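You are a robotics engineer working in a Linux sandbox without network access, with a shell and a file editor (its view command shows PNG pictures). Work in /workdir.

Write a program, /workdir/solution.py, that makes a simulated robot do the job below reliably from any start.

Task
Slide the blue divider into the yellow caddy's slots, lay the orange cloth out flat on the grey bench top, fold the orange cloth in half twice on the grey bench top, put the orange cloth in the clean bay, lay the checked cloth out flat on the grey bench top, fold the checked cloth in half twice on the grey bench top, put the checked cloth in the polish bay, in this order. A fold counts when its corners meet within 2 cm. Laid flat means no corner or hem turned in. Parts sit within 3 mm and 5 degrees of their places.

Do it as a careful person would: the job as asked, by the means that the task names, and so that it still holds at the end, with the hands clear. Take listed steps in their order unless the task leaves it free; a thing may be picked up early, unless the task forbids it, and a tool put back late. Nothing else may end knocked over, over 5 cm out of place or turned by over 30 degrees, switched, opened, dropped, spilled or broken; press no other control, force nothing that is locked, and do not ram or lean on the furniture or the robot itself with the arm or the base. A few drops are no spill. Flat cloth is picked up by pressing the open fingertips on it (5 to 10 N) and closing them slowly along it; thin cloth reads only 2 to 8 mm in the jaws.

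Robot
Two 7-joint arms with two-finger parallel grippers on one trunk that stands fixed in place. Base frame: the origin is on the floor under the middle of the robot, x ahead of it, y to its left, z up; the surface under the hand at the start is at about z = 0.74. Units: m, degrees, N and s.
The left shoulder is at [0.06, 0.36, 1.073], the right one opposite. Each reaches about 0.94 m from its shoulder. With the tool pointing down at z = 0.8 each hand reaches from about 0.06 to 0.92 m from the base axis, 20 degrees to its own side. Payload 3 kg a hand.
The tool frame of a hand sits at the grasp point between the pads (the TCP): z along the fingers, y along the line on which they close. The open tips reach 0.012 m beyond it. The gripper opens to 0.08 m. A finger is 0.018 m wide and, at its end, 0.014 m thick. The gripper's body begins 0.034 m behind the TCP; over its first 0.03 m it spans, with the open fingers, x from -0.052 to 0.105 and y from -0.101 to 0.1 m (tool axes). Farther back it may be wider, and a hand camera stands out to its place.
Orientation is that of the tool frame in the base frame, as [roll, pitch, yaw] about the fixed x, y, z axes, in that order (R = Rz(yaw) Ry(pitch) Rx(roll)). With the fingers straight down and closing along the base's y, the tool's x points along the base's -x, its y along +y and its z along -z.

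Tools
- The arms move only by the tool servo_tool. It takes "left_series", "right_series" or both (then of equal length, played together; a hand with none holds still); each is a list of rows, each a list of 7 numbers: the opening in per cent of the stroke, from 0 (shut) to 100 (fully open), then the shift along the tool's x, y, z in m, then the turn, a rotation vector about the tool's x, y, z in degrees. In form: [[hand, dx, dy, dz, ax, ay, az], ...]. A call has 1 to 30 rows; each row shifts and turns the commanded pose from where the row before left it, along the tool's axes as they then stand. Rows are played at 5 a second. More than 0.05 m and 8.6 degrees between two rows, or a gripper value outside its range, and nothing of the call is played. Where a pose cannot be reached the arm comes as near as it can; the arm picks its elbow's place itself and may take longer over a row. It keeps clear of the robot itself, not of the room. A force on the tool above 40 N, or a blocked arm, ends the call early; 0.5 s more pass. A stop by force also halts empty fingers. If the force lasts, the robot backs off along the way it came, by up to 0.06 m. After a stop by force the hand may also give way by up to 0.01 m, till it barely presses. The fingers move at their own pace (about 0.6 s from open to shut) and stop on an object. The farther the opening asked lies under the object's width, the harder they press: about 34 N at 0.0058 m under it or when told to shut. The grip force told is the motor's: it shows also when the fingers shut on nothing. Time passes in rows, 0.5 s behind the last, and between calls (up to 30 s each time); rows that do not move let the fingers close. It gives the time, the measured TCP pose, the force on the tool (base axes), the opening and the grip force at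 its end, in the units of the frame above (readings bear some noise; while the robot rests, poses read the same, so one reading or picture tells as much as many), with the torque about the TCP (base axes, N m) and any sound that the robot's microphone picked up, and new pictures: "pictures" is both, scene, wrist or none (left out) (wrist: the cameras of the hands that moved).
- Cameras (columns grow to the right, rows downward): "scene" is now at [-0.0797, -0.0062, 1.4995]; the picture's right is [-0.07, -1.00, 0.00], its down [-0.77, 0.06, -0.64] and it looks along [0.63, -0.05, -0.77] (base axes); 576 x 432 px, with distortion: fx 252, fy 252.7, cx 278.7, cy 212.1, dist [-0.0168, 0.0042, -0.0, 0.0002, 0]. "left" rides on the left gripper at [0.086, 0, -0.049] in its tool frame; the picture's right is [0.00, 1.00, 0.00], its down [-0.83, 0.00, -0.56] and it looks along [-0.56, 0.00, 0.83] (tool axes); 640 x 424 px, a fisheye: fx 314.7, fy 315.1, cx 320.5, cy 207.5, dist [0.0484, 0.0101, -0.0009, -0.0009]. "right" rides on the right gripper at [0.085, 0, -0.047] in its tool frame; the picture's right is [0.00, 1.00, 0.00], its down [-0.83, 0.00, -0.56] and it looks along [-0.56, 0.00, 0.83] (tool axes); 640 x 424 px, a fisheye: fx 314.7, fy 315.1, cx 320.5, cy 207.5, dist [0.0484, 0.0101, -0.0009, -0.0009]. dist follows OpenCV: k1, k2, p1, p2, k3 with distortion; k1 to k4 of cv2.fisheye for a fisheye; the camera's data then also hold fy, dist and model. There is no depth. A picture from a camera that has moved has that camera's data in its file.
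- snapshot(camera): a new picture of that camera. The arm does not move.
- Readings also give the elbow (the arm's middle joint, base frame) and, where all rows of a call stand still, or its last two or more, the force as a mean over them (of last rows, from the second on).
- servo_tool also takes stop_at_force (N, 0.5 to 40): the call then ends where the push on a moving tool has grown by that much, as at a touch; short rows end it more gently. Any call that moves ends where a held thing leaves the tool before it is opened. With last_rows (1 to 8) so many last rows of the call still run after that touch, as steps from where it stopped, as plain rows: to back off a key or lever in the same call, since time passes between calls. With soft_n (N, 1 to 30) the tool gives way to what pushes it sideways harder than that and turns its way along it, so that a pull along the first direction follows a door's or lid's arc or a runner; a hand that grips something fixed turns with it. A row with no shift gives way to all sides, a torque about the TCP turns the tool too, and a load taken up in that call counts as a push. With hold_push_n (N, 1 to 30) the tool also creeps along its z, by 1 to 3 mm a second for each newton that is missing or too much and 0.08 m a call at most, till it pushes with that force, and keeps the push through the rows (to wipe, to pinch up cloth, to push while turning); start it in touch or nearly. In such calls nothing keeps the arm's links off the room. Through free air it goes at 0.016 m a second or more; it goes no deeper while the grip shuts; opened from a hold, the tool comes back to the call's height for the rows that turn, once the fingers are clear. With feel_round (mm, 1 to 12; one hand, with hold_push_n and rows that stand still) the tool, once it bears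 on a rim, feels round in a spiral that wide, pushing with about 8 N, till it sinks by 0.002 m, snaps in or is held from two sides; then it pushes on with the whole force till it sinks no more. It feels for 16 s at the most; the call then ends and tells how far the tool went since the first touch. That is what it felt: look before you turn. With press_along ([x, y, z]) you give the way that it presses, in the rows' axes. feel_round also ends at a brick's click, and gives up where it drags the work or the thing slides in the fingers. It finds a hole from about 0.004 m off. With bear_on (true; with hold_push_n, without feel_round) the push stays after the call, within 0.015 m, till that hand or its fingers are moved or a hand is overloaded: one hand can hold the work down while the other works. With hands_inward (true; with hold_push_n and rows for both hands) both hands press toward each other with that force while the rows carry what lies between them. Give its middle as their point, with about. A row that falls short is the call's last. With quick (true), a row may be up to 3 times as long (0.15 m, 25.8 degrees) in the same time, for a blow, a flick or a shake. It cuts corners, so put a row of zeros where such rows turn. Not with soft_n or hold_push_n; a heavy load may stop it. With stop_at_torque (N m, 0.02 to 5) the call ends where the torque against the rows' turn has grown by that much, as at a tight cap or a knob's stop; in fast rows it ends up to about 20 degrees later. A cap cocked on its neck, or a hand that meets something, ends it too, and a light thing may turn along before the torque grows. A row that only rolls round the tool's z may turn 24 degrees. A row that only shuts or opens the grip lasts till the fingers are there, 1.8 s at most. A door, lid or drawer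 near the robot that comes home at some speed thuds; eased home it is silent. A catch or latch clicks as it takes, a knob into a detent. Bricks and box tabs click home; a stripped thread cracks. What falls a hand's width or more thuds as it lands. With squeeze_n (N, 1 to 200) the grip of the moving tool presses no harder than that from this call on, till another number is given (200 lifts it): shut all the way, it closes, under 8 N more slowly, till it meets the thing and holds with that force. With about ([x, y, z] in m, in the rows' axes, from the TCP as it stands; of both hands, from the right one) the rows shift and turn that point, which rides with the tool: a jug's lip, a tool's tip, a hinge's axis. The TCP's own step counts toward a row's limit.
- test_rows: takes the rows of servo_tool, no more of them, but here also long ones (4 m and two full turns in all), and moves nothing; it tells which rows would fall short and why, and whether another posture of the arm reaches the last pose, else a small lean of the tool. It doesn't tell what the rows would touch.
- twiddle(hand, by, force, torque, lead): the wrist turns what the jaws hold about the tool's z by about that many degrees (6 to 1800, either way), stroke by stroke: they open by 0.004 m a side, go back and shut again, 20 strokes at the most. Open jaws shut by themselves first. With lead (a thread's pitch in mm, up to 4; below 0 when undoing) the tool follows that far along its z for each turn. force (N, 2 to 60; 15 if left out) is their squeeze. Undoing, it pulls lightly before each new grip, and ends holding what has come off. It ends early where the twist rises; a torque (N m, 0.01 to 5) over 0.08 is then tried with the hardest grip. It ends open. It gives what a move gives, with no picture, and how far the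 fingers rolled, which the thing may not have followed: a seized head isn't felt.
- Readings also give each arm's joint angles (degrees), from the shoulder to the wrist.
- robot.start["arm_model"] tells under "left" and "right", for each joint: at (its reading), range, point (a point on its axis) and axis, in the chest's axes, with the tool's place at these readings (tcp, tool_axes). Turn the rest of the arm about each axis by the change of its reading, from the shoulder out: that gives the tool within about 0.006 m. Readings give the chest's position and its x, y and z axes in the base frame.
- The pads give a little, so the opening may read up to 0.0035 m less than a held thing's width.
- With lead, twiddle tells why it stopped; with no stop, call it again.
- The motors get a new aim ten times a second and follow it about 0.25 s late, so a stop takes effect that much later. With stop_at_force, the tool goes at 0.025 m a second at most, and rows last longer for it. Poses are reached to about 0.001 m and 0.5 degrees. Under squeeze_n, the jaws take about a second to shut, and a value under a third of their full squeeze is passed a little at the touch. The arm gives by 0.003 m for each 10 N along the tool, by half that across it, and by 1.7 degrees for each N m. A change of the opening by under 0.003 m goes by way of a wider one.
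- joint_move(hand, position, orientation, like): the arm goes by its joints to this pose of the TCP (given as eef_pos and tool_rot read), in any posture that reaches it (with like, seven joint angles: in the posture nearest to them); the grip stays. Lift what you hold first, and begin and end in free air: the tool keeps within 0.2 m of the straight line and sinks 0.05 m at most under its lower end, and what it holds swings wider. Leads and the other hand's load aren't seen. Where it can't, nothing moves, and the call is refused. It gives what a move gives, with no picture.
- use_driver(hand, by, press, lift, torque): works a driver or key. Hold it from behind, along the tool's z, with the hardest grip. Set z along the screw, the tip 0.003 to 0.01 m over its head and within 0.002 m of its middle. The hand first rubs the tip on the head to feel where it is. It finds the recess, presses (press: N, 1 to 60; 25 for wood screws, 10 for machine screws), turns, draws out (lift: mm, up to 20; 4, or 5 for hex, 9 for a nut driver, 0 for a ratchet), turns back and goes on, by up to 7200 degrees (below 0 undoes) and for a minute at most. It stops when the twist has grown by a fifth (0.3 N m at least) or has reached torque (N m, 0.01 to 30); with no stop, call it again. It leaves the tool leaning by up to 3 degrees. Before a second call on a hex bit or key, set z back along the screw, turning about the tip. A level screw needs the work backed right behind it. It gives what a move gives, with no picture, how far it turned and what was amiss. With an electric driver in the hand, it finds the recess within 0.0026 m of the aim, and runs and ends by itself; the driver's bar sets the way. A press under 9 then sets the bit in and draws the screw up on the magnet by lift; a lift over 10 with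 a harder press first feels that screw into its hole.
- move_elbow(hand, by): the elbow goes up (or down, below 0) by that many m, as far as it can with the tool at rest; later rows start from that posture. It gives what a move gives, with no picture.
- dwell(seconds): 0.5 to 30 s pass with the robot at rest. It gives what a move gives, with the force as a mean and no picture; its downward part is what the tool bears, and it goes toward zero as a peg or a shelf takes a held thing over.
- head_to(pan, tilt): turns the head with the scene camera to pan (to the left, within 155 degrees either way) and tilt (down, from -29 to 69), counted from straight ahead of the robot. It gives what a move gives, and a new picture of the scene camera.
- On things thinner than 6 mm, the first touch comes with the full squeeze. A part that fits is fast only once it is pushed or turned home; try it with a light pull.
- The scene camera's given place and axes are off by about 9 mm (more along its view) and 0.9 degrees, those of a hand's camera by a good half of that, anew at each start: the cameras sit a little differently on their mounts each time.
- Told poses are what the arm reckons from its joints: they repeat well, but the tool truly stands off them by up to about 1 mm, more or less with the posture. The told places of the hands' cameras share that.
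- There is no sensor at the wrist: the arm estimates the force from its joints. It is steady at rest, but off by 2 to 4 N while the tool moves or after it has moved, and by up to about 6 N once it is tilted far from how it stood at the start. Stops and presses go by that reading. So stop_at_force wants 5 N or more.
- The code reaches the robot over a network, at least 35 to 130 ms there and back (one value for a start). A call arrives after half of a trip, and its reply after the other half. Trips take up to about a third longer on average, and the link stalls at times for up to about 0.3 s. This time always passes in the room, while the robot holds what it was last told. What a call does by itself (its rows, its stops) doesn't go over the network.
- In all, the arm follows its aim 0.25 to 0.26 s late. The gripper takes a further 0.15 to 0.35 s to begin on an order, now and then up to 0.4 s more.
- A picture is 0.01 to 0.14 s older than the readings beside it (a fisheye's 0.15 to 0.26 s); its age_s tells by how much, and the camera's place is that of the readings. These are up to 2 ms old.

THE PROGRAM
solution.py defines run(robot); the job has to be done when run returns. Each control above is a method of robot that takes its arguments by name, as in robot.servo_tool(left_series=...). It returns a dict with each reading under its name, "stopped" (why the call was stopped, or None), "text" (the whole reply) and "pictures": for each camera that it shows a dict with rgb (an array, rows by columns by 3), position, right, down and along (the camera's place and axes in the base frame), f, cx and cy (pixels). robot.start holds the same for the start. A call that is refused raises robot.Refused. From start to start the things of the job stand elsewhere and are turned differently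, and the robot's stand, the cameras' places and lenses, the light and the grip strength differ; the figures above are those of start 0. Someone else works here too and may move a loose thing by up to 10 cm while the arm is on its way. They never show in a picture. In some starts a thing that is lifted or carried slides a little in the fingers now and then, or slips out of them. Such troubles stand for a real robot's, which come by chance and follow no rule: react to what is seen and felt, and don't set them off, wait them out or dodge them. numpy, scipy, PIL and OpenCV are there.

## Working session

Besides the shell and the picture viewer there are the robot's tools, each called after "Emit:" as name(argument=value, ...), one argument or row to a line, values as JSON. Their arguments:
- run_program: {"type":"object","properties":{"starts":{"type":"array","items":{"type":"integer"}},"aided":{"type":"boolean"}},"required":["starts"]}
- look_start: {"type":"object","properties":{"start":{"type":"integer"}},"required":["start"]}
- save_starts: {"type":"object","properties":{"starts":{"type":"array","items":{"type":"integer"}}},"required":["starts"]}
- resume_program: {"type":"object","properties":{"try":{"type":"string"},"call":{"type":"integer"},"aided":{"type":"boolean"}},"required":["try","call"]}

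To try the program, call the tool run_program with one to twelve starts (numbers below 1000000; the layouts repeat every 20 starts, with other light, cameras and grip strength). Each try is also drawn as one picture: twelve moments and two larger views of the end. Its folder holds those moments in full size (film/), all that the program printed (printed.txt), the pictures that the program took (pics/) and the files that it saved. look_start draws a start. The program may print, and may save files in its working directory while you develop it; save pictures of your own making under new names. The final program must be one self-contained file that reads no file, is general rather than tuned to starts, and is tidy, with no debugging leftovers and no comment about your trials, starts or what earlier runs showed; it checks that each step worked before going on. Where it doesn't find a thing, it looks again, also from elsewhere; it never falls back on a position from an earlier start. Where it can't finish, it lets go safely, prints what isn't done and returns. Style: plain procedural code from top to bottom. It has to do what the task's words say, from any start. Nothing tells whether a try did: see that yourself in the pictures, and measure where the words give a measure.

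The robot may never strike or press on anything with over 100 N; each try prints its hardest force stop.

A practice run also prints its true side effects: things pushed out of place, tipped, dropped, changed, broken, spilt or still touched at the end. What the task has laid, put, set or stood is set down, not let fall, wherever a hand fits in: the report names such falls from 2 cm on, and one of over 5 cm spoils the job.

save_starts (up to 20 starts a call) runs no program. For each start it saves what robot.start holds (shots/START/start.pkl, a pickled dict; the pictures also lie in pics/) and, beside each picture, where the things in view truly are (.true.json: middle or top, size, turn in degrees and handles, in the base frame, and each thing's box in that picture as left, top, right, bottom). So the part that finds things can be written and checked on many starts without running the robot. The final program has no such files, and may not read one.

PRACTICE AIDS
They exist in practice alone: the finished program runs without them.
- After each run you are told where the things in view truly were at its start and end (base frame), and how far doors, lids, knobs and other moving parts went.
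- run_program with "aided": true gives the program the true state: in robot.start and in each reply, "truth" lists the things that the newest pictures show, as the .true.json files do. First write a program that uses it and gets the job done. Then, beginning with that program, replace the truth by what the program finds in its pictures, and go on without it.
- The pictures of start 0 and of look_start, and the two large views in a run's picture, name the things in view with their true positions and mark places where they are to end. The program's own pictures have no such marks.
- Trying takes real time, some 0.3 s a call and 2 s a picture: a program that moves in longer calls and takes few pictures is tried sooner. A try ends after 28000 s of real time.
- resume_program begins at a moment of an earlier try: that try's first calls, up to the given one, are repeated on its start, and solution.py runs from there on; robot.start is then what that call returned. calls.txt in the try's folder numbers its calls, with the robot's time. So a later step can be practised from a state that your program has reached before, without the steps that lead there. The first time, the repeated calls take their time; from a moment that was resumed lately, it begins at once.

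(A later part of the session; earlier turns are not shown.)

```bash
cd /workdir && cat src/30_divider.py src/40_cloth.py src/50_handling.py
```

```text
# ---------------------------------------------------------------- the divider
# W["divider"] is its middle and its axes (along, across, up), W["held"] the same in the left tool's axes.
# It is held off its middle, so that the camera looks straight down its near end onto the caddy's rim.

def divider_heading():
    return bearing(W["divider"][1][:, 0])


def find_divider():
    """Looks for the divider from above with the left hand. True if it is found standing upright."""
    upright = BENCH + 0.006 + DIVIDER[2] / 2
    for offset in ((0, 0.06), (0, 0.30), (0.12, 0.15), (0, -0.15)):
        x, y = W["caddy"][:2] + offset
        picture = view_from("left", lens_at(x, y, 1.18, 0))
        find_caddy(picture)
        marks = divider_marks(picture, np.array([x, y, upright]), 0.45)
        if marks:
            middle, (a, b), angle = cv2.minAreaRect(on_level(picture, marks[0][2], upright).astype(np.float32))
            W["divider"] = (np.array([*middle, upright]), spin(wrap(angle if a > b else angle + 90, -20, 180)))
            error = fit(marks, divider=(30, 30, 0, 1, 0, 20))
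            log("divider found", round(error, 2), np.round(W["divider"][0], 4), round(divider_heading(), 1), truth("blue divider"))  #DEV
            if error < 1.0:
                return True
    return False


def near_end(picture):
    """The ray to the lower corner of the held divider's near end, and the angle at which it shows."""
    marks = divider_marks(picture, W["divider"][0], np.inf)
    if not marks:
        return None, np.inf
    rays = marks[0][2]
    angle = np.degrees(np.arctan2(-rays[:, 1], rays[:, 2]))
    return rays[angle > angle.max() - 0.3].mean(0), angle.max()


def take_divider():
    """Grips the upright divider by its top edge and notes how it sits in the fingers."""
    for _ in range(4):
        middle, heading = W["divider"][0], divider_heading()
        marks = divider_marks(view_from("left", np.array([*(middle[:2] - OFF_MIDDLE * toward(heading)), middle[2] + 0.07, heading, 0, 0])), middle, 0.15)
        if not marks or fit(marks, divider=(30, 30, 0, 1, 0, 20)) > 2:
            return False
        log("divider near", np.round(W["divider"][0], 4), round(divider_heading(), 1), truth("blue divider"))  #DEV
        if np.linalg.norm(W["divider"][0] - middle) < 0.012:
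            break
    middle, heading = W["divider"][0], divider_heading()
    W["rest"] = np.array([*(middle[:2] - OFF_MIDDLE * toward(heading)), middle[2] + 0.008, heading, 0, 0])
    W["opening"]["left"] = 0.04
    if move({"left": raised(W["rest"], 0.04)}) and move({"left": W["rest"]}, step=0.005, stop_at_force=10):
        grip(["left"], 0.0, squeeze_n=200)
        picture, hand = photo("left"), pose("left")
        lower, W["angle"] = near_end(picture)
        if lower is not None and 0.001 < width("left") < 0.008:
            corner = on_level(picture, lower[None], middle[2] - DIVIDER[2] / 2)[0]
            middle = np.array([*(corner + DIVIDER[0] / 2 * toward(hand[3])), middle[2]])
            W["held"] = (tool_axes(hand).T @ (middle - hand[:3]), tool_axes(hand).T @ spin(hand[3]))
            log("gripped", np.round(W["held"][0], 4), np.round(W["angle"], 1), np.round(middle, 4), truth("blue divider"))  #DEV
            if abs(W["held"][0][0] + OFF_MIDDLE) < 0.012:
                return True
    let_go(["left"], 0.04)
    return False


def sits_as_gripped(picture, within=1.2):
    """Whether the divider is still in the fingers, its corner within so many degrees of where it showed at first."""
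    change = abs(near_end(picture)[1] - W["angle"])
    log("held", np.round(change, 1), np.round(W["caddy"], 4), truth("blue divider"))  #DEV
    return width("left") > 0.001 and change < within


def holding(xy, height, heading=None):
    """The hand's pose that has the divider level over this place, its lower edge this high over the caddy's rim."""
    axes = spin(W["caddy"][2] - 90 if heading is None else heading) @ W["held"][1].T
    heading, pitch, roll = Rotation.from_matrix(axes * [-1, 1, -1]).as_euler("ZYX", degrees=True)
    middle = np.array([*xy, BENCH + CADDY[2] + height + DIVIDER[2] / 2])
    return np.array([*(middle - axes @ W["held"][0]), heading, -pitch, roll])


def insert_divider():
    """Carries the divider over the caddy, eases it into the slots with a small circling, pushes it home and lets go."""
    seat = FLOOR - BENCH - CADDY[2]
    for way, step in ((raised(W["rest"], 0.09), 0.015), (holding(in_caddy(0), 0.045), 0.03)):
        if not (move({"left": way}, step=step, rest=1) and sits_as_gripped(photo("left"))):
            return False
    for nudge in ((0, 0), (0, 0), (2, 0), (-2, 0)):
        for height in (0.015, 0.006, 0.004):
            picture = photo("left")
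            if not (find_caddy(picture) and sits_as_gripped(picture)):
                return False
            goal = in_caddy(*np.divide(nudge, 1000))
            move({"left": holding(goal, height)}, step=0.012, rest=1)
        say("aimed", ["left"])  #DEV
        circling = [holding(goal + 0.0016 * toward(45 * i), -0.002 - 0.00017 * i) for i in range(17)]
        move({"left": [holding(goal, -0.002), *circling, holding(goal, -0.005)]}, step=0.002)
        say("circled", ["left"])  #DEV
        if move({"left": holding(goal, -0.016)}, step=0.003, stop_at_force=8) and sits_as_gripped(photo("left"), 2.6):
            move({"left": holding(goal, seat - 0.004)}, step=0.004, stop_at_force=10)
            say("pushed", ["left"])  #DEV
            if pose("left")[2] < holding(goal, seat + 0.008)[2]:
                let_go(["left"], 0.04)
                return True
        say("blocked", ["left"])  #DEV
        move({"left": raised(pose("left"), holding(goal, 0.02)[2] - pose("left")[2])}, step=0.015, rest=1)
    return False


def put_back():
    """Stands the divider back on its rest, if the hand still has it, and lets go."""
    if width("left") > 0.001:
        if np.linalg.norm((pose("left") - W["rest"])[:2]) > 0.005:
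            over = raised(W["rest"], 0.15)
            move({"left": [raised(pose("left"), over[2] - pose("left")[2]), over, raised(over, -0.05)]}, step=0.025, rest=1)
        move({"left": W["rest"]}, step=0.004, stop_at_force=8)
        say("put back", ["left"])  #DEV
        grip(["left"], 0.009)
        aside = np.array([*(0.0015 * toward(W["rest"][3] + 90)), 0, 0, 0, 0])
        move({"left": [pose("left") + side * aside for side in (1, 1, -1, -1, 0)]})
    let_go(["left"], 0.04)


def divider_seated():
    """Looks whether the divider stands in its slots, all the way down."""
    picture = view_from("left", lens_at(*in_caddy(-0.13, 0.02), 1.05, 0, -12))
    find_caddy(picture)
    seat = np.array([*W["caddy"][:2], FLOOR + DIVIDER[2] / 2])
    marks = divider_marks(picture, seat, 0.06)
    if not marks:
        return False
    W["divider"] = (seat, spin(W["caddy"][2] - 90))
    error = fit(marks, divider=(2, 1, 10, 1, 10, 1))
    tilt = np.degrees(np.arccos(min(1.0, W["divider"][1][2, 2])))
    log("seated", round(error, 2), np.round(W["divider"][0] - seat, 4), round(tilt, 1), truth("blue divider"))  #DEV
    return error < 1.5 and np.linalg.norm(W["divider"][0] - seat) < 0.004 and tilt < 4


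def fit_divider():
    for _ in range(7):
        if find_divider() and take_divider() and not insert_divider():
            put_back()
        if divider_seated():
            return True
    return False


# ---------------------------------------------------------------- cloths in pictures

def cloth_in(picture, name, height=0.003):
    """The cloth's outline at this height over the bench, as points 4 mm apart, and whether all of it shows."""
    cell, x0, y0 = 0.002, W["front"] - 0.06, W["wall"] + 0.004
    view, clear = top_view(picture, (x0, x0 + 0.74), (y0, W["caddy"][1] + 0.35), BENCH + height, cell)
    tone = cv2.GaussianBlur(balanced(view), (0, 0), 0.6)
    red, green, blue = np.moveaxis(tone / (tone.mean(2, keepdims=True) + 0.03), 2, 0)
    if name == "orange":
        mask = (red - green > 0.42) & (green > 0.9 * blue) & (green < 0.66 * red)
    else:
        squares = clear & (green - red > 0.10) & (green - blue > 0.06)
        foreign = grown((red - blue > 0.27) | (green - blue > 0.45) | (blue - green > 0.2), 1)
        mask = (green - blue > 0.045) & grown(squares, 16) & ~foreign
    mask = cv2.morphologyEx((mask & clear).astype(np.uint8), cv2.MORPH_OPEN, np.ones((3, 3), np.uint8))
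    parts = blobs(mask, 600)
    if not parts:
        return None, False
    part = filled(parts[0])
    rim = rim_of(part)[:, ::-1] * cell + [x0, y0]
    rim = np.mean([np.roll(rim, k, 0) for k in (-1, 0, 1)], axis=0)
    way = np.concatenate([[0], np.cumsum(np.linalg.norm(np.diff(rim, axis=0), axis=1))])
    even = np.arange(0, way[-1], 0.004)
    return np.column_stack([np.interp(even, way, rim[:, k]) for k in (0, 1)]), not (grown(part, 3) & ~clear).any()


def area_of(outline):
    return cv2.contourArea(outline.astype(np.float32))


def centre_of(outline):
    m = cv2.moments(outline.astype(np.float32))
    return np.array([m["m10"], m["m01"]]) / m["m00"]


def depth_in(outline, points):
    """How far each point lies inside the outline."""
    ring = outline.astype(np.float32)
    return np.array([cv2.pointPolygonTest(ring, (float(x), float(y)), True) for x, y in points])


def look_at(name):
    """The cloth's outline, seen from above by the right hand; None if it is nowhere to be seen."""
    middle = np.array([W["front"] + 0.22, W["caddy"][1] - 0.37])
    places = [middle + d for d in ([0, 0], [0.15, -0.25], [0.15, 0.15], [-0.05, 0.28])]
    spot, outline = W["seen"].get(name, middle), None
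    for _ in range(6):
        spot, last = np.clip(spot, [0.46, W["wall"] + 0.16], [0.66, W["caddy"][1] - 0.25]), outline
        picture = view_from("right", lens_at(*spot, 1.21, 90))
        W["picture"] = picture  #DEV
        outline, whole = cloth_in(picture, name)
        if outline is not None:
            W["seen"][name] = spot = (outline.min(0) + outline.max(0)) / 2
        elif places:
            spot = places.pop(0)
        if whole or (outline is None and not places) or (outline is not None and last is not None):
            break
    snapshot_log(name, outline)  #DEV
    return outline


def rectangle_around(outline, size, ahead=0.0):
    """The corners of the rectangle of this size whose sides run along most of the outline.

    Seen roughly along the heading ahead, they come as far left, far right, near right, near left; size is (along, across).
    """
    best = (-np.inf, None)
    for heading in ahead + np.arange(-45, 45, 1.0):
        axes = spin(heading)[:2, :2]
        points = outline @ axes
        low, high = np.percentile(points, [3, 97], axis=0)
        options = np.array([low + size / 2, (low + high) / 2, high - size / 2])
        for middle in ([a, b] for a in options[:, 0] for b in options[:, 1]):
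            outside = (np.abs(points - middle) - size / 2).max(1)
            score = np.exp(-(outside / 0.006) ** 2).sum() - (outside > 0.012).sum()
            if score > best[0]:
                best = (score, (middle + np.array([[1, 1], [1, -1], [-1, -1], [-1, 1]]) * size / 2) @ axes.T)
    return best[1]


def trued(outline, corners):
    """The corners at which the outline's sides meet, each side taken as a straight line near the rectangle's."""
    lines = []
    for a, b in zip(corners, np.roll(corners, -1, 0)):
        p, q = (np.median(nearest(outline, a + np.linspace(*part, 15)[:, None] * (b - a)), axis=0) for part in ((0.08, 0.45), (0.55, 0.92)))
        lines.append(np.cross([*p, 1], [*q, 1]))
    meets = np.cross(np.roll(lines, 1, 0), lines)
    return np.clip(meets[:, :2] / (meets[:, 2:] + 1e-12), corners - 0.1, corners + 0.1)


def nearest(outline, points):
    return outline[np.linalg.norm(outline[None] - points[:, None], axis=2).argmin(1)]


def own_corners(outline, corners):
    """The outline's points that stand out farthest toward the rectangle's corners."""
    outward = corners - corners.mean(0)
    return outline[(outward @ outline.T).argmax(1)]


def sides_of(corners):
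    return np.linalg.norm(np.roll(corners, -1, 0) - corners, axis=1)


def measure(outline, size, ahead=0.0):
    """Takes the outline as a four-sided shape of about this size.

    Gives its corners, how far the outline stays from the worst of them, and how far it strays from the sides.
    """
    corners = trued(outline, rectangle_around(outline, size, ahead))
    sides = np.vstack([a + np.linspace(0.1, 0.9, 17)[:, None] * (b - a) for a, b in zip(corners, np.roll(corners, -1, 0))])
    blunt, inside = (np.linalg.norm(nearest(outline, points) - points, axis=1).max() for points in (corners, sides))
    return corners, blunt, max(inside, -depth_in(corners, outline).min())


def tips_of(outline):
    """The places of the outline's tips in it, each with a score for being a corner of the cloth.

    What hung lowest is a corner, and what was held seldom is, so it counts where a tip lies along the trail of the last laying.
    """
    before, after = np.roll(outline, 4, 0) - outline, np.roll(outline, -4, 0) - outline
    angle = np.abs(wrap(bearing(before.T) - bearing(after.T), 0))
    hull = cv2.convexHull(outline.astype(np.float32))[:, 0]
    sharpest = angle <= np.min([np.roll(angle, k) for k in range(-4, 5)], axis=0)
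    tips = []
    for i in np.flatnonzero(sharpest & (angle < 150) & (depth_in(hull, outline) < 0.008)):
        score = 1.7 * np.clip((128 - angle[i]) / 20, 0, 1)
        if W["trail"].any():
            way = (outline - outline[i]) @ W["trail"]
            score += 0.5 * max(0, 1 - way.max() / 0.10) - 1.4 * max(0, 1 + way.min() / 0.04)
        tips.append((i, score))
    return tips


def hems_of(outline, doubt):
    """Pairs of tips that may be the ends of one hem, the likeliest first; with doubt, chance has a part in their scores.

    A hem runs along the outline for about its own length and has the cloth on one side.
    """
    tips, hems = tips_of(outline), []
    for k, (i, first) in enumerate(tips):
        for j, second in tips[:k]:
            a, b, along = outline[i], outline[j], 0.004 * min(i - j, len(outline) + j - i)
            beside = (outline - a) @ toward(bearing(b - a) + 90)
            less, more = sorted((beside.max(), -beside.min()))
            if 0.135 < np.linalg.norm(a - b) < CLOTH + 0.025:
                hems.append((first + second - 22 * abs(along - CLOTH) + 9 * more - 14 * less + doubt * W["chance"].normal(), a, b))
    return sorted(hems, key=lambda hem: -hem[0])


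# ---------------------------------------------------------------- handling cloth
# A hold is (place, heading, lean); holds come in a dict by hand.

def lane():
    """The y along which the left hand lays cloth down, clear of the caddy."""
    return W["caddy"][1] - 0.255


def free_at(hand, xy, heading, lean=0.0):
    """Whether the hand reaches the bench there, clear of the wall and the caddy."""
    reach = np.linalg.norm(xy - 0.2 * np.sin(np.radians(lean)) * toward(heading) - SHOULDER[hand])
    if not 0.30 < reach < 0.805 or abs(heading - MID_HEADING[hand]) > 125 or xy[0] < W["front"] + 0.02:
        return False
    body = [[a, b] for a in (-0.112, -0.03, 0.052) for b in (-0.10, -0.05, 0, 0.05, 0.10) if a > -0.1 or abs(b) < 0.06]
    body = xy + np.array(body) @ spin(heading)[:2, :2].T
    return body[:, 1].min() > W["wall"] + 0.015 and (np.abs(by_caddy(body)) - CADDY[:2] / 2).max(1).min() > 0.003


def leans(gap):
    """How far the left and the right hand lean apart to keep their wrists clear, with the fingers this far apart."""
    both = max(0.205 - gap, 0) / 0.2
    left = max(both / 2, min(both, 0.26))
    return np.degrees(np.arcsin([left, both - left]))


def spot_near(outline, tip, heading, fingers):
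    """The place on the cloth nearest to one of its tips; with fingers, both open fingertips stand on the cloth there."""
    grid = tip + np.mgrid[-0.045:0.046:0.003, -0.045:0.046:0.003].reshape(2, -1).T
    finger = (PINCH / 2 + 0.007) * toward(heading + 90)
    lack = 4 * (0.014 - depth_in(outline, grid)).clip(0)
    for side in (-1, 1):
        lack += 1.25 * fingers * (0.004 - depth_in(outline, grid + side * finger)).clip(0)
    return grid[np.argmin(np.linalg.norm(grid - tip, axis=1) + lack)]


def pair_holds(a, b):
    """Holds for both hands at these places, the fingers closing across the line between them; None if out of reach."""
    left, right = (a, b) if a[1] > b[1] else (b, a)
    heading, gap = bearing(right - left), np.linalg.norm(right - left)
    if gap < 0.09 or not bearing(left - SHOULDER["left"]) - 118 < heading < bearing(right - SHOULDER["right"]) - 60:
        return None
    holds = {"left": (left, heading, leans(gap)[0]), "right": (right, heading + 180, leans(gap)[1])}
    return holds if all(free_at(hand, *holds[hand]) for hand in HANDS) else None


def tip_holds(outline, a, b):
    return pair_holds(*(spot_near(outline, tip, bearing(b - a), False) for tip in (a, b)))


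def gap_of(holds):
    return np.linalg.norm(holds["left"][0] - holds["right"][0])


def touch(holds, opening, level=0.0):
    """Sets the open fingertips on the cloth, which lies at this level over the bench. Arms in each other's way lean farther apart."""
    for hand in holds:
        W["opening"][hand] = opening
    for spare in (0, 3, 6):
        ways = {hand: [above(xy, level + height, heading, min(lean + spare, 20), *roll) for height in (0.07, 0.025, 0.009, 0.004, 0.001)]
                for hand, (xy, heading, lean, *roll) in holds.items()}
        if travel({hand: ways[hand][:2] if hand in ways else resting(hand) for hand in HANDS}, height=0.07 + level):
            move({hand: way[2:] for hand, way in ways.items()}, step=0.009, rest=1)
            say("touch", holds)  #DEV
            return True
        if W["now"]["stopped"]:
            break
    return False


def gather(start, opening, press, pinned=(0.0, 0.0), stride=0.005):
    """Closes the fingers slowly along the cloth, pressing this far below the start. With pinned, the finger on that side stays put."""
    gap = opening
    for _ in range(4):
        gaps = [gap, *np.linspace(gap, 0, int(gap / stride) + 2), 0, 0]
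        creep = [np.array([*np.multiply(pinned, opening - g) / 2, -press - 0.0002 * (i % 2), 0, 0, 0]) for i, g in enumerate([gap, *gaps[:-1]])]
        if not play({hand: [p + shift for shift in creep] for hand, p in start.items()}, gaps, True, squeeze_n=30):
            break
        gap, press = min(gap, max(width(hand) for hand in start)), 0.8 * press
    say("pinch", start)  #DEV


def pinch(holds, opening, press=PRESS, pinned=(0.0, 0.0), level=0.0):
    """Presses the open fingertips on the cloth and closes them. True if each hand has some."""
    if not touch(holds, opening, level):
        return False
    W["trail"] = np.zeros(2)
    gather(poses(holds), opening, press, pinned)
    if held(holds):
        return True
    let_go(holds)
    return False


def slide(holds, shift, turn=0.0, opening=0.02):
    """Draws the cloth along the bench under the pressing fingertips, and turns it about their middle."""
    if touch(holds, opening):
        down = {hand: raised(pose(hand), -0.7 * PRESS) for hand in holds}
        middle = np.mean([p[:2] for p in down.values()], axis=0)
        move({hand: [np.array([*(middle + t * shift + spin(t * turn)[:2, :2] @ (p[:2] - middle)), p[2], p[3] + t * turn, *p[4:]])
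                     for t in np.linspace(-0.06, 1, 18).clip(0) ** 1.7] for hand, p in down.items()}, step=0.03, rest=1, pressing=True)
        say("slid", holds)  #DEV
        move({hand: raised(pose(hand), 0.03) for hand in holds}, step=0.015)


def abreast(gap, x, y, height, tilt=0.0, heading=-90.0):
    """Poses for both hands side by side, the left one at x, y; with tilt the fingers point toward the robot."""
    return {"left": above([x, y], height, heading, leans(gap)[0], -tilt),
            "right": above([x, y] + gap * toward(heading), height, heading + 180, leans(gap)[1], tilt)}


def carry(gap, course, **options):
    """Takes both hands side by side through a course. True if they still hold the cloth."""
    return move({hand: [abreast(gap, *stop)[hand] for stop in course] for hand in HANDS}, **options) and held(HANDS)


def hoist(starts, *heights):
    """Lifts the hands to these heights over their starts; two hands lean a little apart as they rise."""
    apart = np.array([0, 0, 0, 0, 4 * (len(starts) - 1), 0])
    return move({hand: [raised(p, height) + apart for height in heights] for hand, p in starts.items()}, step=0.025) and held(starts)


def set_down(hands):
    """Brings whatever the hands still hold back over the bench, lowers it and lets go."""
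    say("SET DOWN", hands)  #DEV
    if any(held([hand]) for hand in hands):
        inward = max(0.0, W["front"] + 0.25 - min(pose(hand)[0] for hand in hands))
        upright = {hand: pose(hand) * [1, 1, 1, 1, 1, 0] + [inward, 0, 0.02, 0, 0, 0] for hand in hands}
        move({hand: [p, above(p[:2], 0.03, *p[3:])] for hand, p in upright.items()}, step=0.03)
    let_go(hands)


def draw_in(gap, length, course, away=(0, 0, 0.06)):
    """Lets the held cloth down before the bench's edge and draws it in over that edge, which smooths it."""
    out, y, lean = W["front"] - 0.035, lane(), leans(gap)[0]
    fine = carry(gap, [(out, y, length, 45 - 0.8 * lean), (out, y, 0.045 + 0.0006 * lean, 45 - 0.8 * lean)], rest=1)
    say("out")  #DEV
    if fine and carry(gap, course, step=0.025):
        say("laid")  #DEV
        let_go(HANDS, 0.03, away)
        return True
    set_down(HANDS)
    return False
```

```bash
cd /workdir && cat src/60_flat.py
```

```text
# ---------------------------------------------------------------- laying a cloth flat

def stretch(holds, opening, most):
    """Pinches the cloth with both hands, lifts it and draws it taut, at most this wide. Gives the gap between the hands."""
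    if not pinch(holds, opening):
        return None
    if hoist(poses(HANDS), 0.08) and carry(gap_of(holds), [(0.58, lane(), 0.27)], step=0.035):
        end = max(lane() - max(gap_of(holds), most), W["wall"] + 0.13)
        move({"right": above([0.58, end], 0.27, 90)}, step=0.004, stop_at_force=6)
        say("taut %.3f" % (lane() - pose("right")[1]))  #DEV
        if held(HANDS):
            return lane() - pose("right")[1] - 0.004
    set_down(HANDS)
    return None


def lay_away(name, gap):
    """Lays the held cloth down away from the robot."""
    W["seen"][name] = np.array([0.58, lane() - gap / 2])
    if draw_in(gap, 0.25, [(0.63, lane(), 0.03), (0.69, lane(), 0.01)]):
        W["trail"] = toward(180)


def lay_toward(name, gap, flap):
    """Lays the cloth down toward the robot, and lets the flap beyond the fingers fall open over the bench's edge."""
    edge, y = W["front"] + flap - 0.021, lane()
    course = [(0.80, y, 0.27, -35), (0.79, y, 0.25, -35), (0.63, y, 0.20, -15), (edge + 0.09, y, 0.06, 25), (edge, y, 0.04, 45)]
    W["seen"][name] = np.array([edge + 0.1, y - gap / 2])
    if carry(gap, course[:2], rest=1) and carry(gap, course[2:], step=0.03):
        say("at edge")  #DEV
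        let_go(HANDS, 0.035, (0.06, 0, 0.08))
        carry(gap, [(edge + 0.22, y, 0.14, 0)])
    else:
        set_down(HANDS)


def lay_afresh(name, outline, a, b, depth=0.033):
    """Takes the cloth this far inside its edge from a to b and lays it down again. False if it cannot be held there."""
    along = unit(b - a)
    inward = toward(bearing(along) + 90)
    inward *= np.copysign(depth, inward @ (centre_of(outline) - a))
    spots = [a + FINGER * along + inward, b - FINGER * along + inward]
    holds = pair_holds(*spots) if depth_in(outline, spots).min() > 0.005 else None
    gap = stretch(holds, 0.046, CLOTH - 0.03) if holds else None
    if gap:
        lay_toward(name, gap, depth)
    return holds is not None


def draw_out(name, outline, tips):
    """Lets the cloth hang from one of its tips and draws it out on the bench."""
    centre = centre_of(outline)
    for tip in [*tips, centre, *W["chance"].permutation(outline)[:20]]:
        across = bearing(centre - tip)
        for heading in sorted((wrap(across + turn, 55) for turn in (0, 180, 90, -90)), key=lambda h: abs(h - 60)):
            spot = spot_near(outline, tip, heading, True)
            if free_at("right", spot, heading):
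                log("draw", np.round(spot, 3), round(heading))  #DEV
                start, end = W["wall"] + 0.16, lane() - 0.01
                course = [above([0.52 + 0.07 * t, start + t * (end - start)], height, 90) for t, height in ((0, 0.33), (0.4, 0.25), (0.8, 0.12), (1, 0.012))]
                if pinch({"right": (spot, heading, 0.0)}, PINCH + 0.01):
                    fine = hoist(poses(["right"]), 0.22) and move({"right": course[0]}, rest=1) and move({"right": course[1:]}, step=0.035)
                    (let_go if fine else set_down)(["right"])
                    W["seen"][name], W["trail"] = pose("right")[:2] - [0.03, 0.13], toward(-90)
                return
    fetch(name)


def bring_out():
    """Carries what the left hand holds to the free bench and sets it down. Gives the place."""
    goal = np.array([0.56, lane() - 0.10])
    move({"left": [above(pose("left")[:2], 0.30, pose("left")[3]), above(goal, 0.30, -90), above(goal, 0.03, -90)]}, step=0.03)
    let_go(["left"])
    return goal


def fetch(name):
    """Brings a cloth that lies in or beside the caddy back onto the free bench, with the left hand."""
    for along, across in ((0, 0), (0, 0.25), (0.1, -0.2)):
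        outline, _ = cloth_in(view_from("left", lens_at(*in_caddy(along, across), 1.15, -90)), name, 0.01)
        if outline is not None:
            break
    else:
        return
    spot = by_caddy(centre_of(outline) + W["chance"].normal(0, 0.012, 2))
    if (np.abs(spot) < CADDY[:2] / 2).all():
        spot = np.copysign(np.clip(np.abs(spot), [0.07, 0], [0.15, 0.045]), spot)
    elif (np.abs(spot) < CADDY[:2] / 2 + 0.05).all():
        side = np.argmax(np.abs(spot) - CADDY[:2] / 2)
        spot[side] = np.copysign(CADDY[side] / 2 + 0.05, spot[side])
    heading, spot = W["caddy"][2] - 180 * (spot[0] > 0), in_caddy(*spot)
    free = [h for h in (-90, 0, -180, 60) if free_at("left", spot, h)]
    log("fetch", np.round(spot, 3), free)  #DEV
    if pinch({"left": (spot, free[0] if free else heading, 0.0)}, 0.055, level=0.0 if free else FLOOR - BENCH):
        W["seen"][name] = bring_out()


def shed(hand, other):
    """Frees a cloth that may be caught on this hand's open fingers: the other hand pins what trails from it."""
    log("shed", hand)  #DEV
    low = abreast(0.11, 0.58, lane(), 0.0)
    start = np.array([*low[other][:2], *raised(low[hand], 0.3)[2:]])
    if travel({other: resting(other), hand: [start, raised(low[hand], 0.05)]}, height=0.3):
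        W["opening"][other] = 0.02
        if travel({other: raised(low[other], 0.03)}, height=0.05):
            move({other: raised(low[other], -PRESS)}, step=0.008, rest=1)
            say("pinned")  #DEV
            move({hand: raised(low[hand], 0.22)}, step=0.02)
            say("pulled")  #DEV
        let_go([other])


def shove(name, outline, goal):
    """Slides a heaped cloth to the goal with the right hand, which keeps its shape. False if the hand cannot get at it."""
    centre = centre_of(outline)
    for inward in (0, 0.025, 0.05):
        spot = centre + inward * unit(goal - centre)
        for heading in (0, 45, 90, -45):
            if free_at("right", spot, heading) and free_at("right", goal, heading):
                log("shove", np.round(spot, 3), np.round(goal, 3))  #DEV
                slide({"right": (spot, heading, 0.0)}, goal - spot, opening=0.06)
                W["seen"][name] = goal
                return True
    return False


def clear_away(name):
    """Moves this cloth to the far right, out of the space in which the other one is folded."""
    for _ in range(3):
        outline = look_at(name)
        if outline is None or not ((outline[:, 0] < 0.78) & (outline[:, 1] > W["wall"] + 0.26)).any():
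            return
        shove(name, outline, np.array([0.76, W["wall"] + 0.125]))


def turn_hem(name, outline, a, b):
    """Slides and turns the cloth to where both hands can take the hem from a to b. False if they cannot get at it."""
    line = centre_of(outline) + np.linspace(-0.105, 0.105, 22)[:, None] * toward(-64)
    line = line[depth_in(outline, line) > 0.015]
    holds = pair_holds(line[0], line[-1]) if len(line) > 12 else None
    if holds:
        goal, turn = np.array([0.58, lane() - 0.12]), -np.clip(wrap(bearing(b - a), -65, 180) + 95, 0, 85)
        log("turn %.0f" % turn)  #DEV
        slide(holds, goal - (line[0] + line[-1]) / 2, turn)
        W["seen"][name], W["trail"] = goal, spin(turn)[:2, :2] @ W["trail"]
    return holds is not None


def open_out(name, outline, a, b):
    """Lets the cloth hang from two of its tips and lays it down again. A pinch creases a corner, so a whole hem is held farther in."""
    log("pair", np.round(a, 3), np.round(b, 3), "off true", off_true([a, b]))  #DEV
    if np.linalg.norm(a - b) > CLOTH - 0.025 and area_of(outline) > 0.55 * CLOTH ** 2 and lay_afresh(name, outline, a, b):
        log("hem 9")  #DEV
        return
    gap = stretch(tip_holds(outline, a, b), PINCH, 0.29)
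    if gap:
        lay_away(name, gap)


def smooth(name, outline, tips, doubt):
    """Lays the nearly open cloth down afresh by its best hem, or first turns that hem within reach. False if no hem will do.

    A wide flap opens as it trails from the near hem; a narrow one only where the cloth is held, so then the far hem is taken.
    """
    lack, narrow = CLOTH - sides_of(tips), area_of(outline) > 0.9 * CLOTH ** 2
    cost = (lack - 0.008).clip(0) + ([0, 0.012, 0.014, 0.012] if narrow else [0.003, 0.009, 0, 0.009]) + doubt * W["chance"].normal(0, 0.02, 4)
    log("hems", np.round(lack * 1000), np.round(cost * 1000))  #DEV
    for k in [k for k in np.argsort(cost) if abs(lack[k]) < 0.045]:
        a, b = tips[k], tips[(k + 1) % 4]
        log("try hem", k, "off true", off_true([a, b]))  #DEV
        if lay_afresh(name, outline, a, b):
            log("hem", k)  #DEV
            return True
        if turn_hem(name, outline, a, b):
            return True
    return False


def lies_flat(outline, leeway):
    """The cloth's corners, if it lies as a whole square with no corner or hem turned in."""
    corners, blunt, stray = measure(outline, np.full(2, CLOTH))
    log("   flat? blunt %.1f stray %.1f" % (1000 * blunt, 1000 * stray), np.round(1000 * sides_of(corners)), "true", off_true(corners))  #DEV
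    lack = np.abs(sides_of(corners) - CLOTH)
    whole = area_of(outline) > 0.955 * CLOTH ** 2 and lack.max() < 0.014 and (lack[:2] + lack[2:]).max() < 0.014 + leeway
    return corners if whole and max(blunt, stray) < 0.0075 + leeway else None


def draw_back(name, outline, tips):
    """Slides an open cloth that hangs over the front edge back onto the bench. False if it does not lie so."""
    shift = np.array([max(W["front"] + 0.05, 0.415) + CLOTH - tips[:2, 0].mean(), 0])
    spread = area_of(outline) > 0.48 * CLOTH ** 2 and tips[0, 1] - tips[1, 1] > 0.2 and shift[0] > 0.04
    holds = tip_holds(outline, tips[0], tips[1]) if spread and outline[:, 0].min() < W["front"] + 0.005 else None
    if holds:
        log("slide")  #DEV
        if np.linalg.norm(holds["right"][0] - SHOULDER["right"]) < 0.43:
            # So near its shoulder, an upright hand has a straight wrist and presses unsteadily.
            holds["right"] = (holds["right"][0], 0.0, -15.0)
        slide(holds, shift)
        W["seen"][name] = W["seen"][name] + shift
    return holds is not None


def lay_flat(name):
    """Spreads the cloth until it lies flat where both hands can fold it. Gives its corners."""
    best, stalled, astray, turned = 0.0, 0, 0, False
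    while W["now"]["clock"] < PATIENCE and astray < 9:
        outline = look_at(name)
        if outline is None or centre_of(outline)[1] > W["caddy"][1] - 0.13:
            astray += 1
            if astray % 3 == 2:
                shed("right", "left")
                shed("left", "right")
            else:
                fetch(name)
            continue
        share, tips = area_of(outline) / CLOTH ** 2, own_corners(outline, rectangle_around(outline, np.full(2, CLOTH)))
        log("state", name, "share %.2f" % share, "stalled", stalled, "open", (truth(name + " cloth") or {}).get("lies_open"))  #DEV
        if draw_back(name, outline, tips):
            continue
        corners = lies_flat(outline, 0.0005 * min(stalled, 4)) if share > 0.9 else None
        if corners is not None and crease_holds(corners):
            return corners
        stalled = 0 if share > best + 0.03 else stalled + (not turned)
        best = max(best, share)
        if share > 0.72 and (stalled % 5 < 4 or share > 0.9) and smooth(name, outline, tips, 0.12 * min(stalled, 4)):
            turned = False
            continue
        hems, goal = hems_of(outline, 0.4 * min(stalled, 4)), np.array([0.57, lane() - 0.12])
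        score, *ends = next((hem for hem in hems if tip_holds(outline, *hem[1:])), (0.0,))
        if not turned and share < 0.5 and centre_of(outline)[1] < goal[1] - 0.15:
            turned = shove(name, outline, goal)
        else:
            turned = not turned and share > 0.3 and bool(hems) and hems[0][0] > max(3, score + 0.3) and turn_hem(name, outline, *hems[0][1:])
        if turned:
            continue
        log("score %.2f" % score)  #DEV
        if score > 0.5 and (stalled < 5 or share > 0.72):
            open_out(name, outline, *ends)
        else:
            tips = sorted(tips_of(outline), key=lambda tip: -tip[1] + 0.6 * W["chance"].normal())
            draw_out(name, outline, [outline[i] for i, _ in tips])
            best, stalled = 0.0, 0
    return None
```

```bash
cd /workdir && cat src/70_fold.py src/90_run.py
```

```text
# ---------------------------------------------------------------- folding and putting away
# A fold is made by lifting the cloth along its middle, so that it hangs in two halves, and laying it down again.

def crease_holds(corners, insets=(0.018, 0.018), beyond=0.0):
    """Holds for both hands near the middles of the left and the right side."""
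    left, right = (corners[0] + corners[3]) / 2, (corners[1] + corners[2]) / 2
    inward, ahead = unit(right - left), beyond * unit(corners[0] - corners[3])
    return pair_holds(left + insets[0] * inward + ahead, right - insets[1] * inward + ahead)


def clean_ridge(hands, opening, least, most):
    """Whether the hands hold a clean ridge. One that lacks a layer or is crumpled is smoothed out again."""
    if all(least < width(hand) < most for hand in hands):
        return True
    play({hand: [raised(pose(hand), -0.002 - 0.0002 * (i % 2)) for i in range(10)] for hand in hands}, np.linspace(0.01, opening + 0.014, 10), True)
    move({hand: raised(pose(hand), 0.03) for hand in HANDS}, step=0.01)
    log("RESTORED")  #DEV
    return False


def lift_flat(holds):
    """Pinches the flat cloth into a ridge and lifts it by that. True if both hands have it."""
    opening = 0.043 + W["chance"].uniform(-0.001, 0.001)
    if not pinch(holds, opening):
        return False
    cl(W["name"], "gathered", "left")  #DEV
    if not clean_ridge(HANDS, opening, 0.0015, 0.0037):
        return False
    if hoist(poses(HANDS), CLOTH / 2):
        say("hoisted")  #DEV
        return True
    set_down(HANDS)
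    return False


def lift_strip(holds):
    """Lifts the halved cloth along its middle. True if both hands have it.

    Pressing on the hems would take the upper one alone. So the right hand pinches the crease and draws it along,
    till both hems rise in a loop between the left hand's fingers.
    """
    opening = 0.044 + W["chance"].uniform(-0.001, 0.001)
    if not holds or not touch(holds, opening):
        return False
    start, onward = poses(HANDS), np.array([*toward(holds["left"][1]), 0, 0, 0, 0])
    aloft = {"left": raised(start["left"], 0.004), "right": raised(start["right"], 0.025)}
    move({"left": aloft["left"]})
    gather({"right": start["right"]}, opening, 0.005)
    cl(W["name"], "gathered", "left")  #DEV
    if not clean_ridge(["right"], opening, 0.0028, 0.0072):
        return False
    for leg in ((0.0, 0.03), (0.03, 0.043), (0.043, 0.056)):
        W["opening"]["left"] = opening
        move({hand: [p + way * onward for way in leg] for hand, p in aloft.items()}, step=0.012, rest=1)
        say("dragged"); cl(W["name"], "dragged", "left")  #DEV
        gather({"left": aloft["left"] + leg[1] * onward}, opening, 0.0, stride=0.009)
        cl(W["name"], "closed", "left")  #DEV
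        if width("left") > 0.0029:
            break
    if held(HANDS) and hoist({hand: p + leg[1] * onward for hand, p in start.items()}, 0.06, CLOTH / 2):
        say("hoisted"); cl(W["name"], "hang", "left")  #DEV
        return True
    set_down(HANDS)
    return False


def folded(outline, size, ahead, slack):
    """The corners of the cloth, if it lies as a rectangle of this size with its layers on each other within the slack."""
    if outline is None:
        return None
    corners, blunt, stray = measure(outline, size, ahead)
    excess = sides_of(corners) - np.tile(size[::-1], 2)
    fine = (excess < np.tile(slack[::-1], 2)).all() and excess.min() > -0.016 and blunt < 0.014 and stray < 0.011
    log("FOLDED", fine, "blunt %.0f stray %.0f" % (1000 * blunt, 1000 * stray), "quad", np.round(1000 * sides_of(corners)), "PAIRS", pairs(W["name"]))  #DEV
    return corners if fine else None


def as_strip(name):
    return folded(look_at(name), np.array([CLOTH, CLOTH / 2]), 35, [0.014, 0.006])


def as_square(name):
    return folded(look_at(name), np.full(2, CLOTH / 2), 0, [0.0115, 0.014])


def fold_first(name, corners):
    """Halves the flat cloth and leaves it aslant, so that both hands reach across it. Gives its corners."""
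    holds = crease_holds(corners, beyond=0.002)
    if not holds or not lift_flat(holds):
        return None
    gap, course = gap_of(holds), []
    pivot = np.array([max(W["front"] + 0.10, 0.435), lane() - gap - 0.02])
    for turn, height in ((0, 0.025), (18, 0.015), (36, 0.012), (55, 0.01)):
        spot = pivot + (gap + 0.02) * toward(90 - turn)
        too_far = max(0.0, np.linalg.norm(spot - SHOULDER["left"]) - 0.785)
        course.append((*spot, height, -np.degrees(too_far / 0.2), -90 - turn))
    W["seen"][name] = pivot + [0.08, 0.13]
    return as_strip(name) if draw_in(gap, CLOTH / 2, course) else None


def fold_second(name, corners):
    """Halves the cloth again, across its first crease. Gives its corners: the hems lie left and near."""
    for _ in range(4):
        holds = crease_holds(corners, (0.024, 0.01))
        if lift_strip(holds):
            W["seen"][name] = np.array([0.49, lane() - gap_of(holds) / 2])
            laid = draw_in(gap_of(holds), CLOTH / 2, [(0.46, lane(), 0.04, 33), (0.53, lane(), 0.028, 33)], (0.05, 0, 0.04))
            return as_square(name) if laid else None
        corners = as_strip(name)
        if corners is None:
            return None
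    return None


def take_folded(corners):
    """Takes the folded cloth by its last crease, with the left hand. True if that has all layers.

    Pressing on that crease would ruck the upper layer. So the right hand stands up the corner in which
    all layers are joined, and the left hand closes round the raised crease.
    """
    inward = unit(corners[3] - corners[1])
    heading, spot = bearing(inward) - 90, corners[1] + 0.011 * inward
    clasp = np.array([*(spot + 0.107 * inward + 0.047 * toward(heading)), BENCH + 0.069, heading - 180, 45, 0])
    if not (free_at("right", spot, heading) and free_at("left", clasp[:2], *clasp[3:5])):
        log("NOT FREE", spot, clasp)  #DEV
        return False
    if not pinch({"right": (spot, heading, 0.0, 1.5)}, 0.044, 0.003, inward):
        return False
    peel = [above(spot + way * inward, height, heading, lean) for way, height, lean in ((0.022, 0.004, 0), (0.047, 0.06, 6), (0.107, 0.10, 12))]
    if move({"right": peel[1:]}, step=0.02, rest=1) and held(["right"]):
        for deeper in (0.0, 0.009):
            before, round_it = (clasp + [*(by * tool_axes(clasp)[:, 2]), 0, 0, 0] for by in (-0.06, deeper))
            W["opening"]["left"] = 0.06
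            if travel({"left": before}, height=0.08) and move({"left": round_it}, step=0.015, rest=1):
                gather({"left": round_it}, 0.06, 0.0, stride=0.01)
                cl(W["name"], "edge", "left")  #DEV
                if 0.003 < width("left") < 0.008:
                    let_go(["right"], away=(*(-0.02 * toward(heading)), 0.07))
                    return travel({"right": resting("right")})
                grip(["left"], 0.06)
        travel({"left": resting("left")})
        move({"right": peel[1::-1]}, step=0.02)
    let_go(["right"])
    return False


def lay_in_bay(middle):
    """Draws the cloth that the left hand holds in over the caddy's rim, which keeps its layers together, and lets go.

    It comes to lie the other way up, so that the layers creep back by what they crept when it was laid on the bench.
    """
    sense, length, start = np.sign(middle), 0.113, pose("left")

    def over(across, height):
        return above(in_caddy(middle + sense * 0.004, sense * across), height, W["caddy"][2] - 180 * (middle > 0), -4)

    lift, radius = [above(start[:2], length + spare, start[3]) for spare in (0.03, 0.10)], length - 0.035
    if move({"left": [*lift, over(-0.16, length + 0.10), over(-0.16, CADDY[2] + radius)]}, step=0.03, rest=2) and held(["left"]):
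        say("over bay", ["left"]); cl(W["name"], "hang", "left")  #DEV
        arc = [over(-0.098 + radius * np.sin(a), CADDY[2] + radius * np.cos(a)) for a in (0, 0.4, 0.8, 1.2)]
        move({"left": [*arc, over(length - 0.10, 0.045), over(length - 0.072, 0.016)]}, step=0.015)
        say("in bay", ["left"])  #DEV
        let_go(["left"], away=(0, 0, 0.10))
        return True
    bring_out()
    return False


def stowed(name, bay):
    """Looks whether the cloth lies folded, wholly inside its bay."""
    W["seen"][name] = in_caddy(W["bay"][bay])
    outline, _ = cloth_in(view_from("left", lens_at(*W["seen"][name], 1.05, -90)), name, 0.011)
    cl(name, "stowed")  #DEV
    if outline is None:
        return False
    points = by_caddy(outline) - [W["bay"][bay], 0]
    sides = np.array(cv2.minAreaRect(points.astype(np.float32))[1])
    log("STOWED", np.round(1000 * sides), "out", np.round(1000 * np.abs(points).max(0)), "area %.2f" % (4 * area_of(outline) / CLOTH ** 2), "PAIRS", pairs(name))  #DEV
    return np.abs(points).max() < 0.103 and sides.max() < 0.152 and area_of(outline) > 0.7 * (CLOTH / 2) ** 2


def stow(name, bay, corners):
    """Puts the folded cloth into its bay. True if it lies well there."""
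    find_caddy(view_from("left", lens_at(*in_caddy(0), 1.15, -90)))
    for _ in range(3):
        if take_folded(corners):
            return lay_in_bay(W["bay"][bay]) and stowed(name, bay)
        corners = as_square(name)
        if corners is None:
            break
    return False


def unfold(name):
    """Opens a badly folded cloth: a strip by its upper layer, a square by its corners."""
    outline = look_at(name)
    if outline is None or centre_of(outline)[1] > W["caddy"][1] - 0.13:
        return
    log("unfold %.2f" % (area_of(outline) / CLOTH ** 2))  #DEV
    if area_of(outline) < 0.42 * CLOTH ** 2:
        draw_out(name, outline, own_corners(outline, rectangle_around(outline, np.full(2, CLOTH / 2)))[3:])
    elif area_of(outline) < 0.62 * CLOTH ** 2:
        tips = own_corners(outline, rectangle_around(outline, np.array([CLOTH, CLOTH / 2]), 35))
        lay_afresh(name, outline, tips[3], tips[0], 0.055)


def put_away(name, bay):
    """Lays the cloth flat, folds it twice and stows it; after a step that fails it begins afresh."""
    W["name"] = name  #DEV
    corners = lay_flat(name)
    while corners is not None:
        for fold in (fold_first, fold_second):
            log(fold.__name__.upper(), name, corners is not None)  #DEV
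            corners = None if corners is None else fold(name, corners)
        if corners is not None and stow(name, bay, corners):
            return True
        unfold(name)
        corners = lay_flat(name)
    return False

# ---------------------------------------------------------------- the job

def work():
    """Does the steps in their order. Gives what is left undone, if anything."""
    if not survey():
        return "everything: the caddy was not found"
    if not fit_divider():
        return "the divider and both cloths"
    say("DIVIDER DONE")  #DEV
    W["name"] = "checked"  #DEV
    clear_away("checked")
    if not put_away("orange", "clean"):
        return "the orange cloth and the checked cloth"
    say("ORANGE DONE")  #DEV
    if not put_away("checked", "polish"):
        return "the checked cloth"
    say("CHECKED DONE")  #DEV
    return None


def run(robot):
    robot = Spy(robot)  #DEV
    W.update(robot=robot, now=robot.start, sunk={}, seen={}, trail=np.zeros(2), opening=dict.fromkeys(HANDS, STROKE),
             chance=np.random.default_rng(0), mount={camera: np.zeros(6) for camera in ("scene", *HANDS)}, divider=(np.zeros(3), np.eye(3)))
    undone = work()
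    if "caddy" in W:
        travel({hand: raised(resting(hand), 0.08) for hand in HANDS})
    print("Not done: " + undone if undone else "Done.")
```

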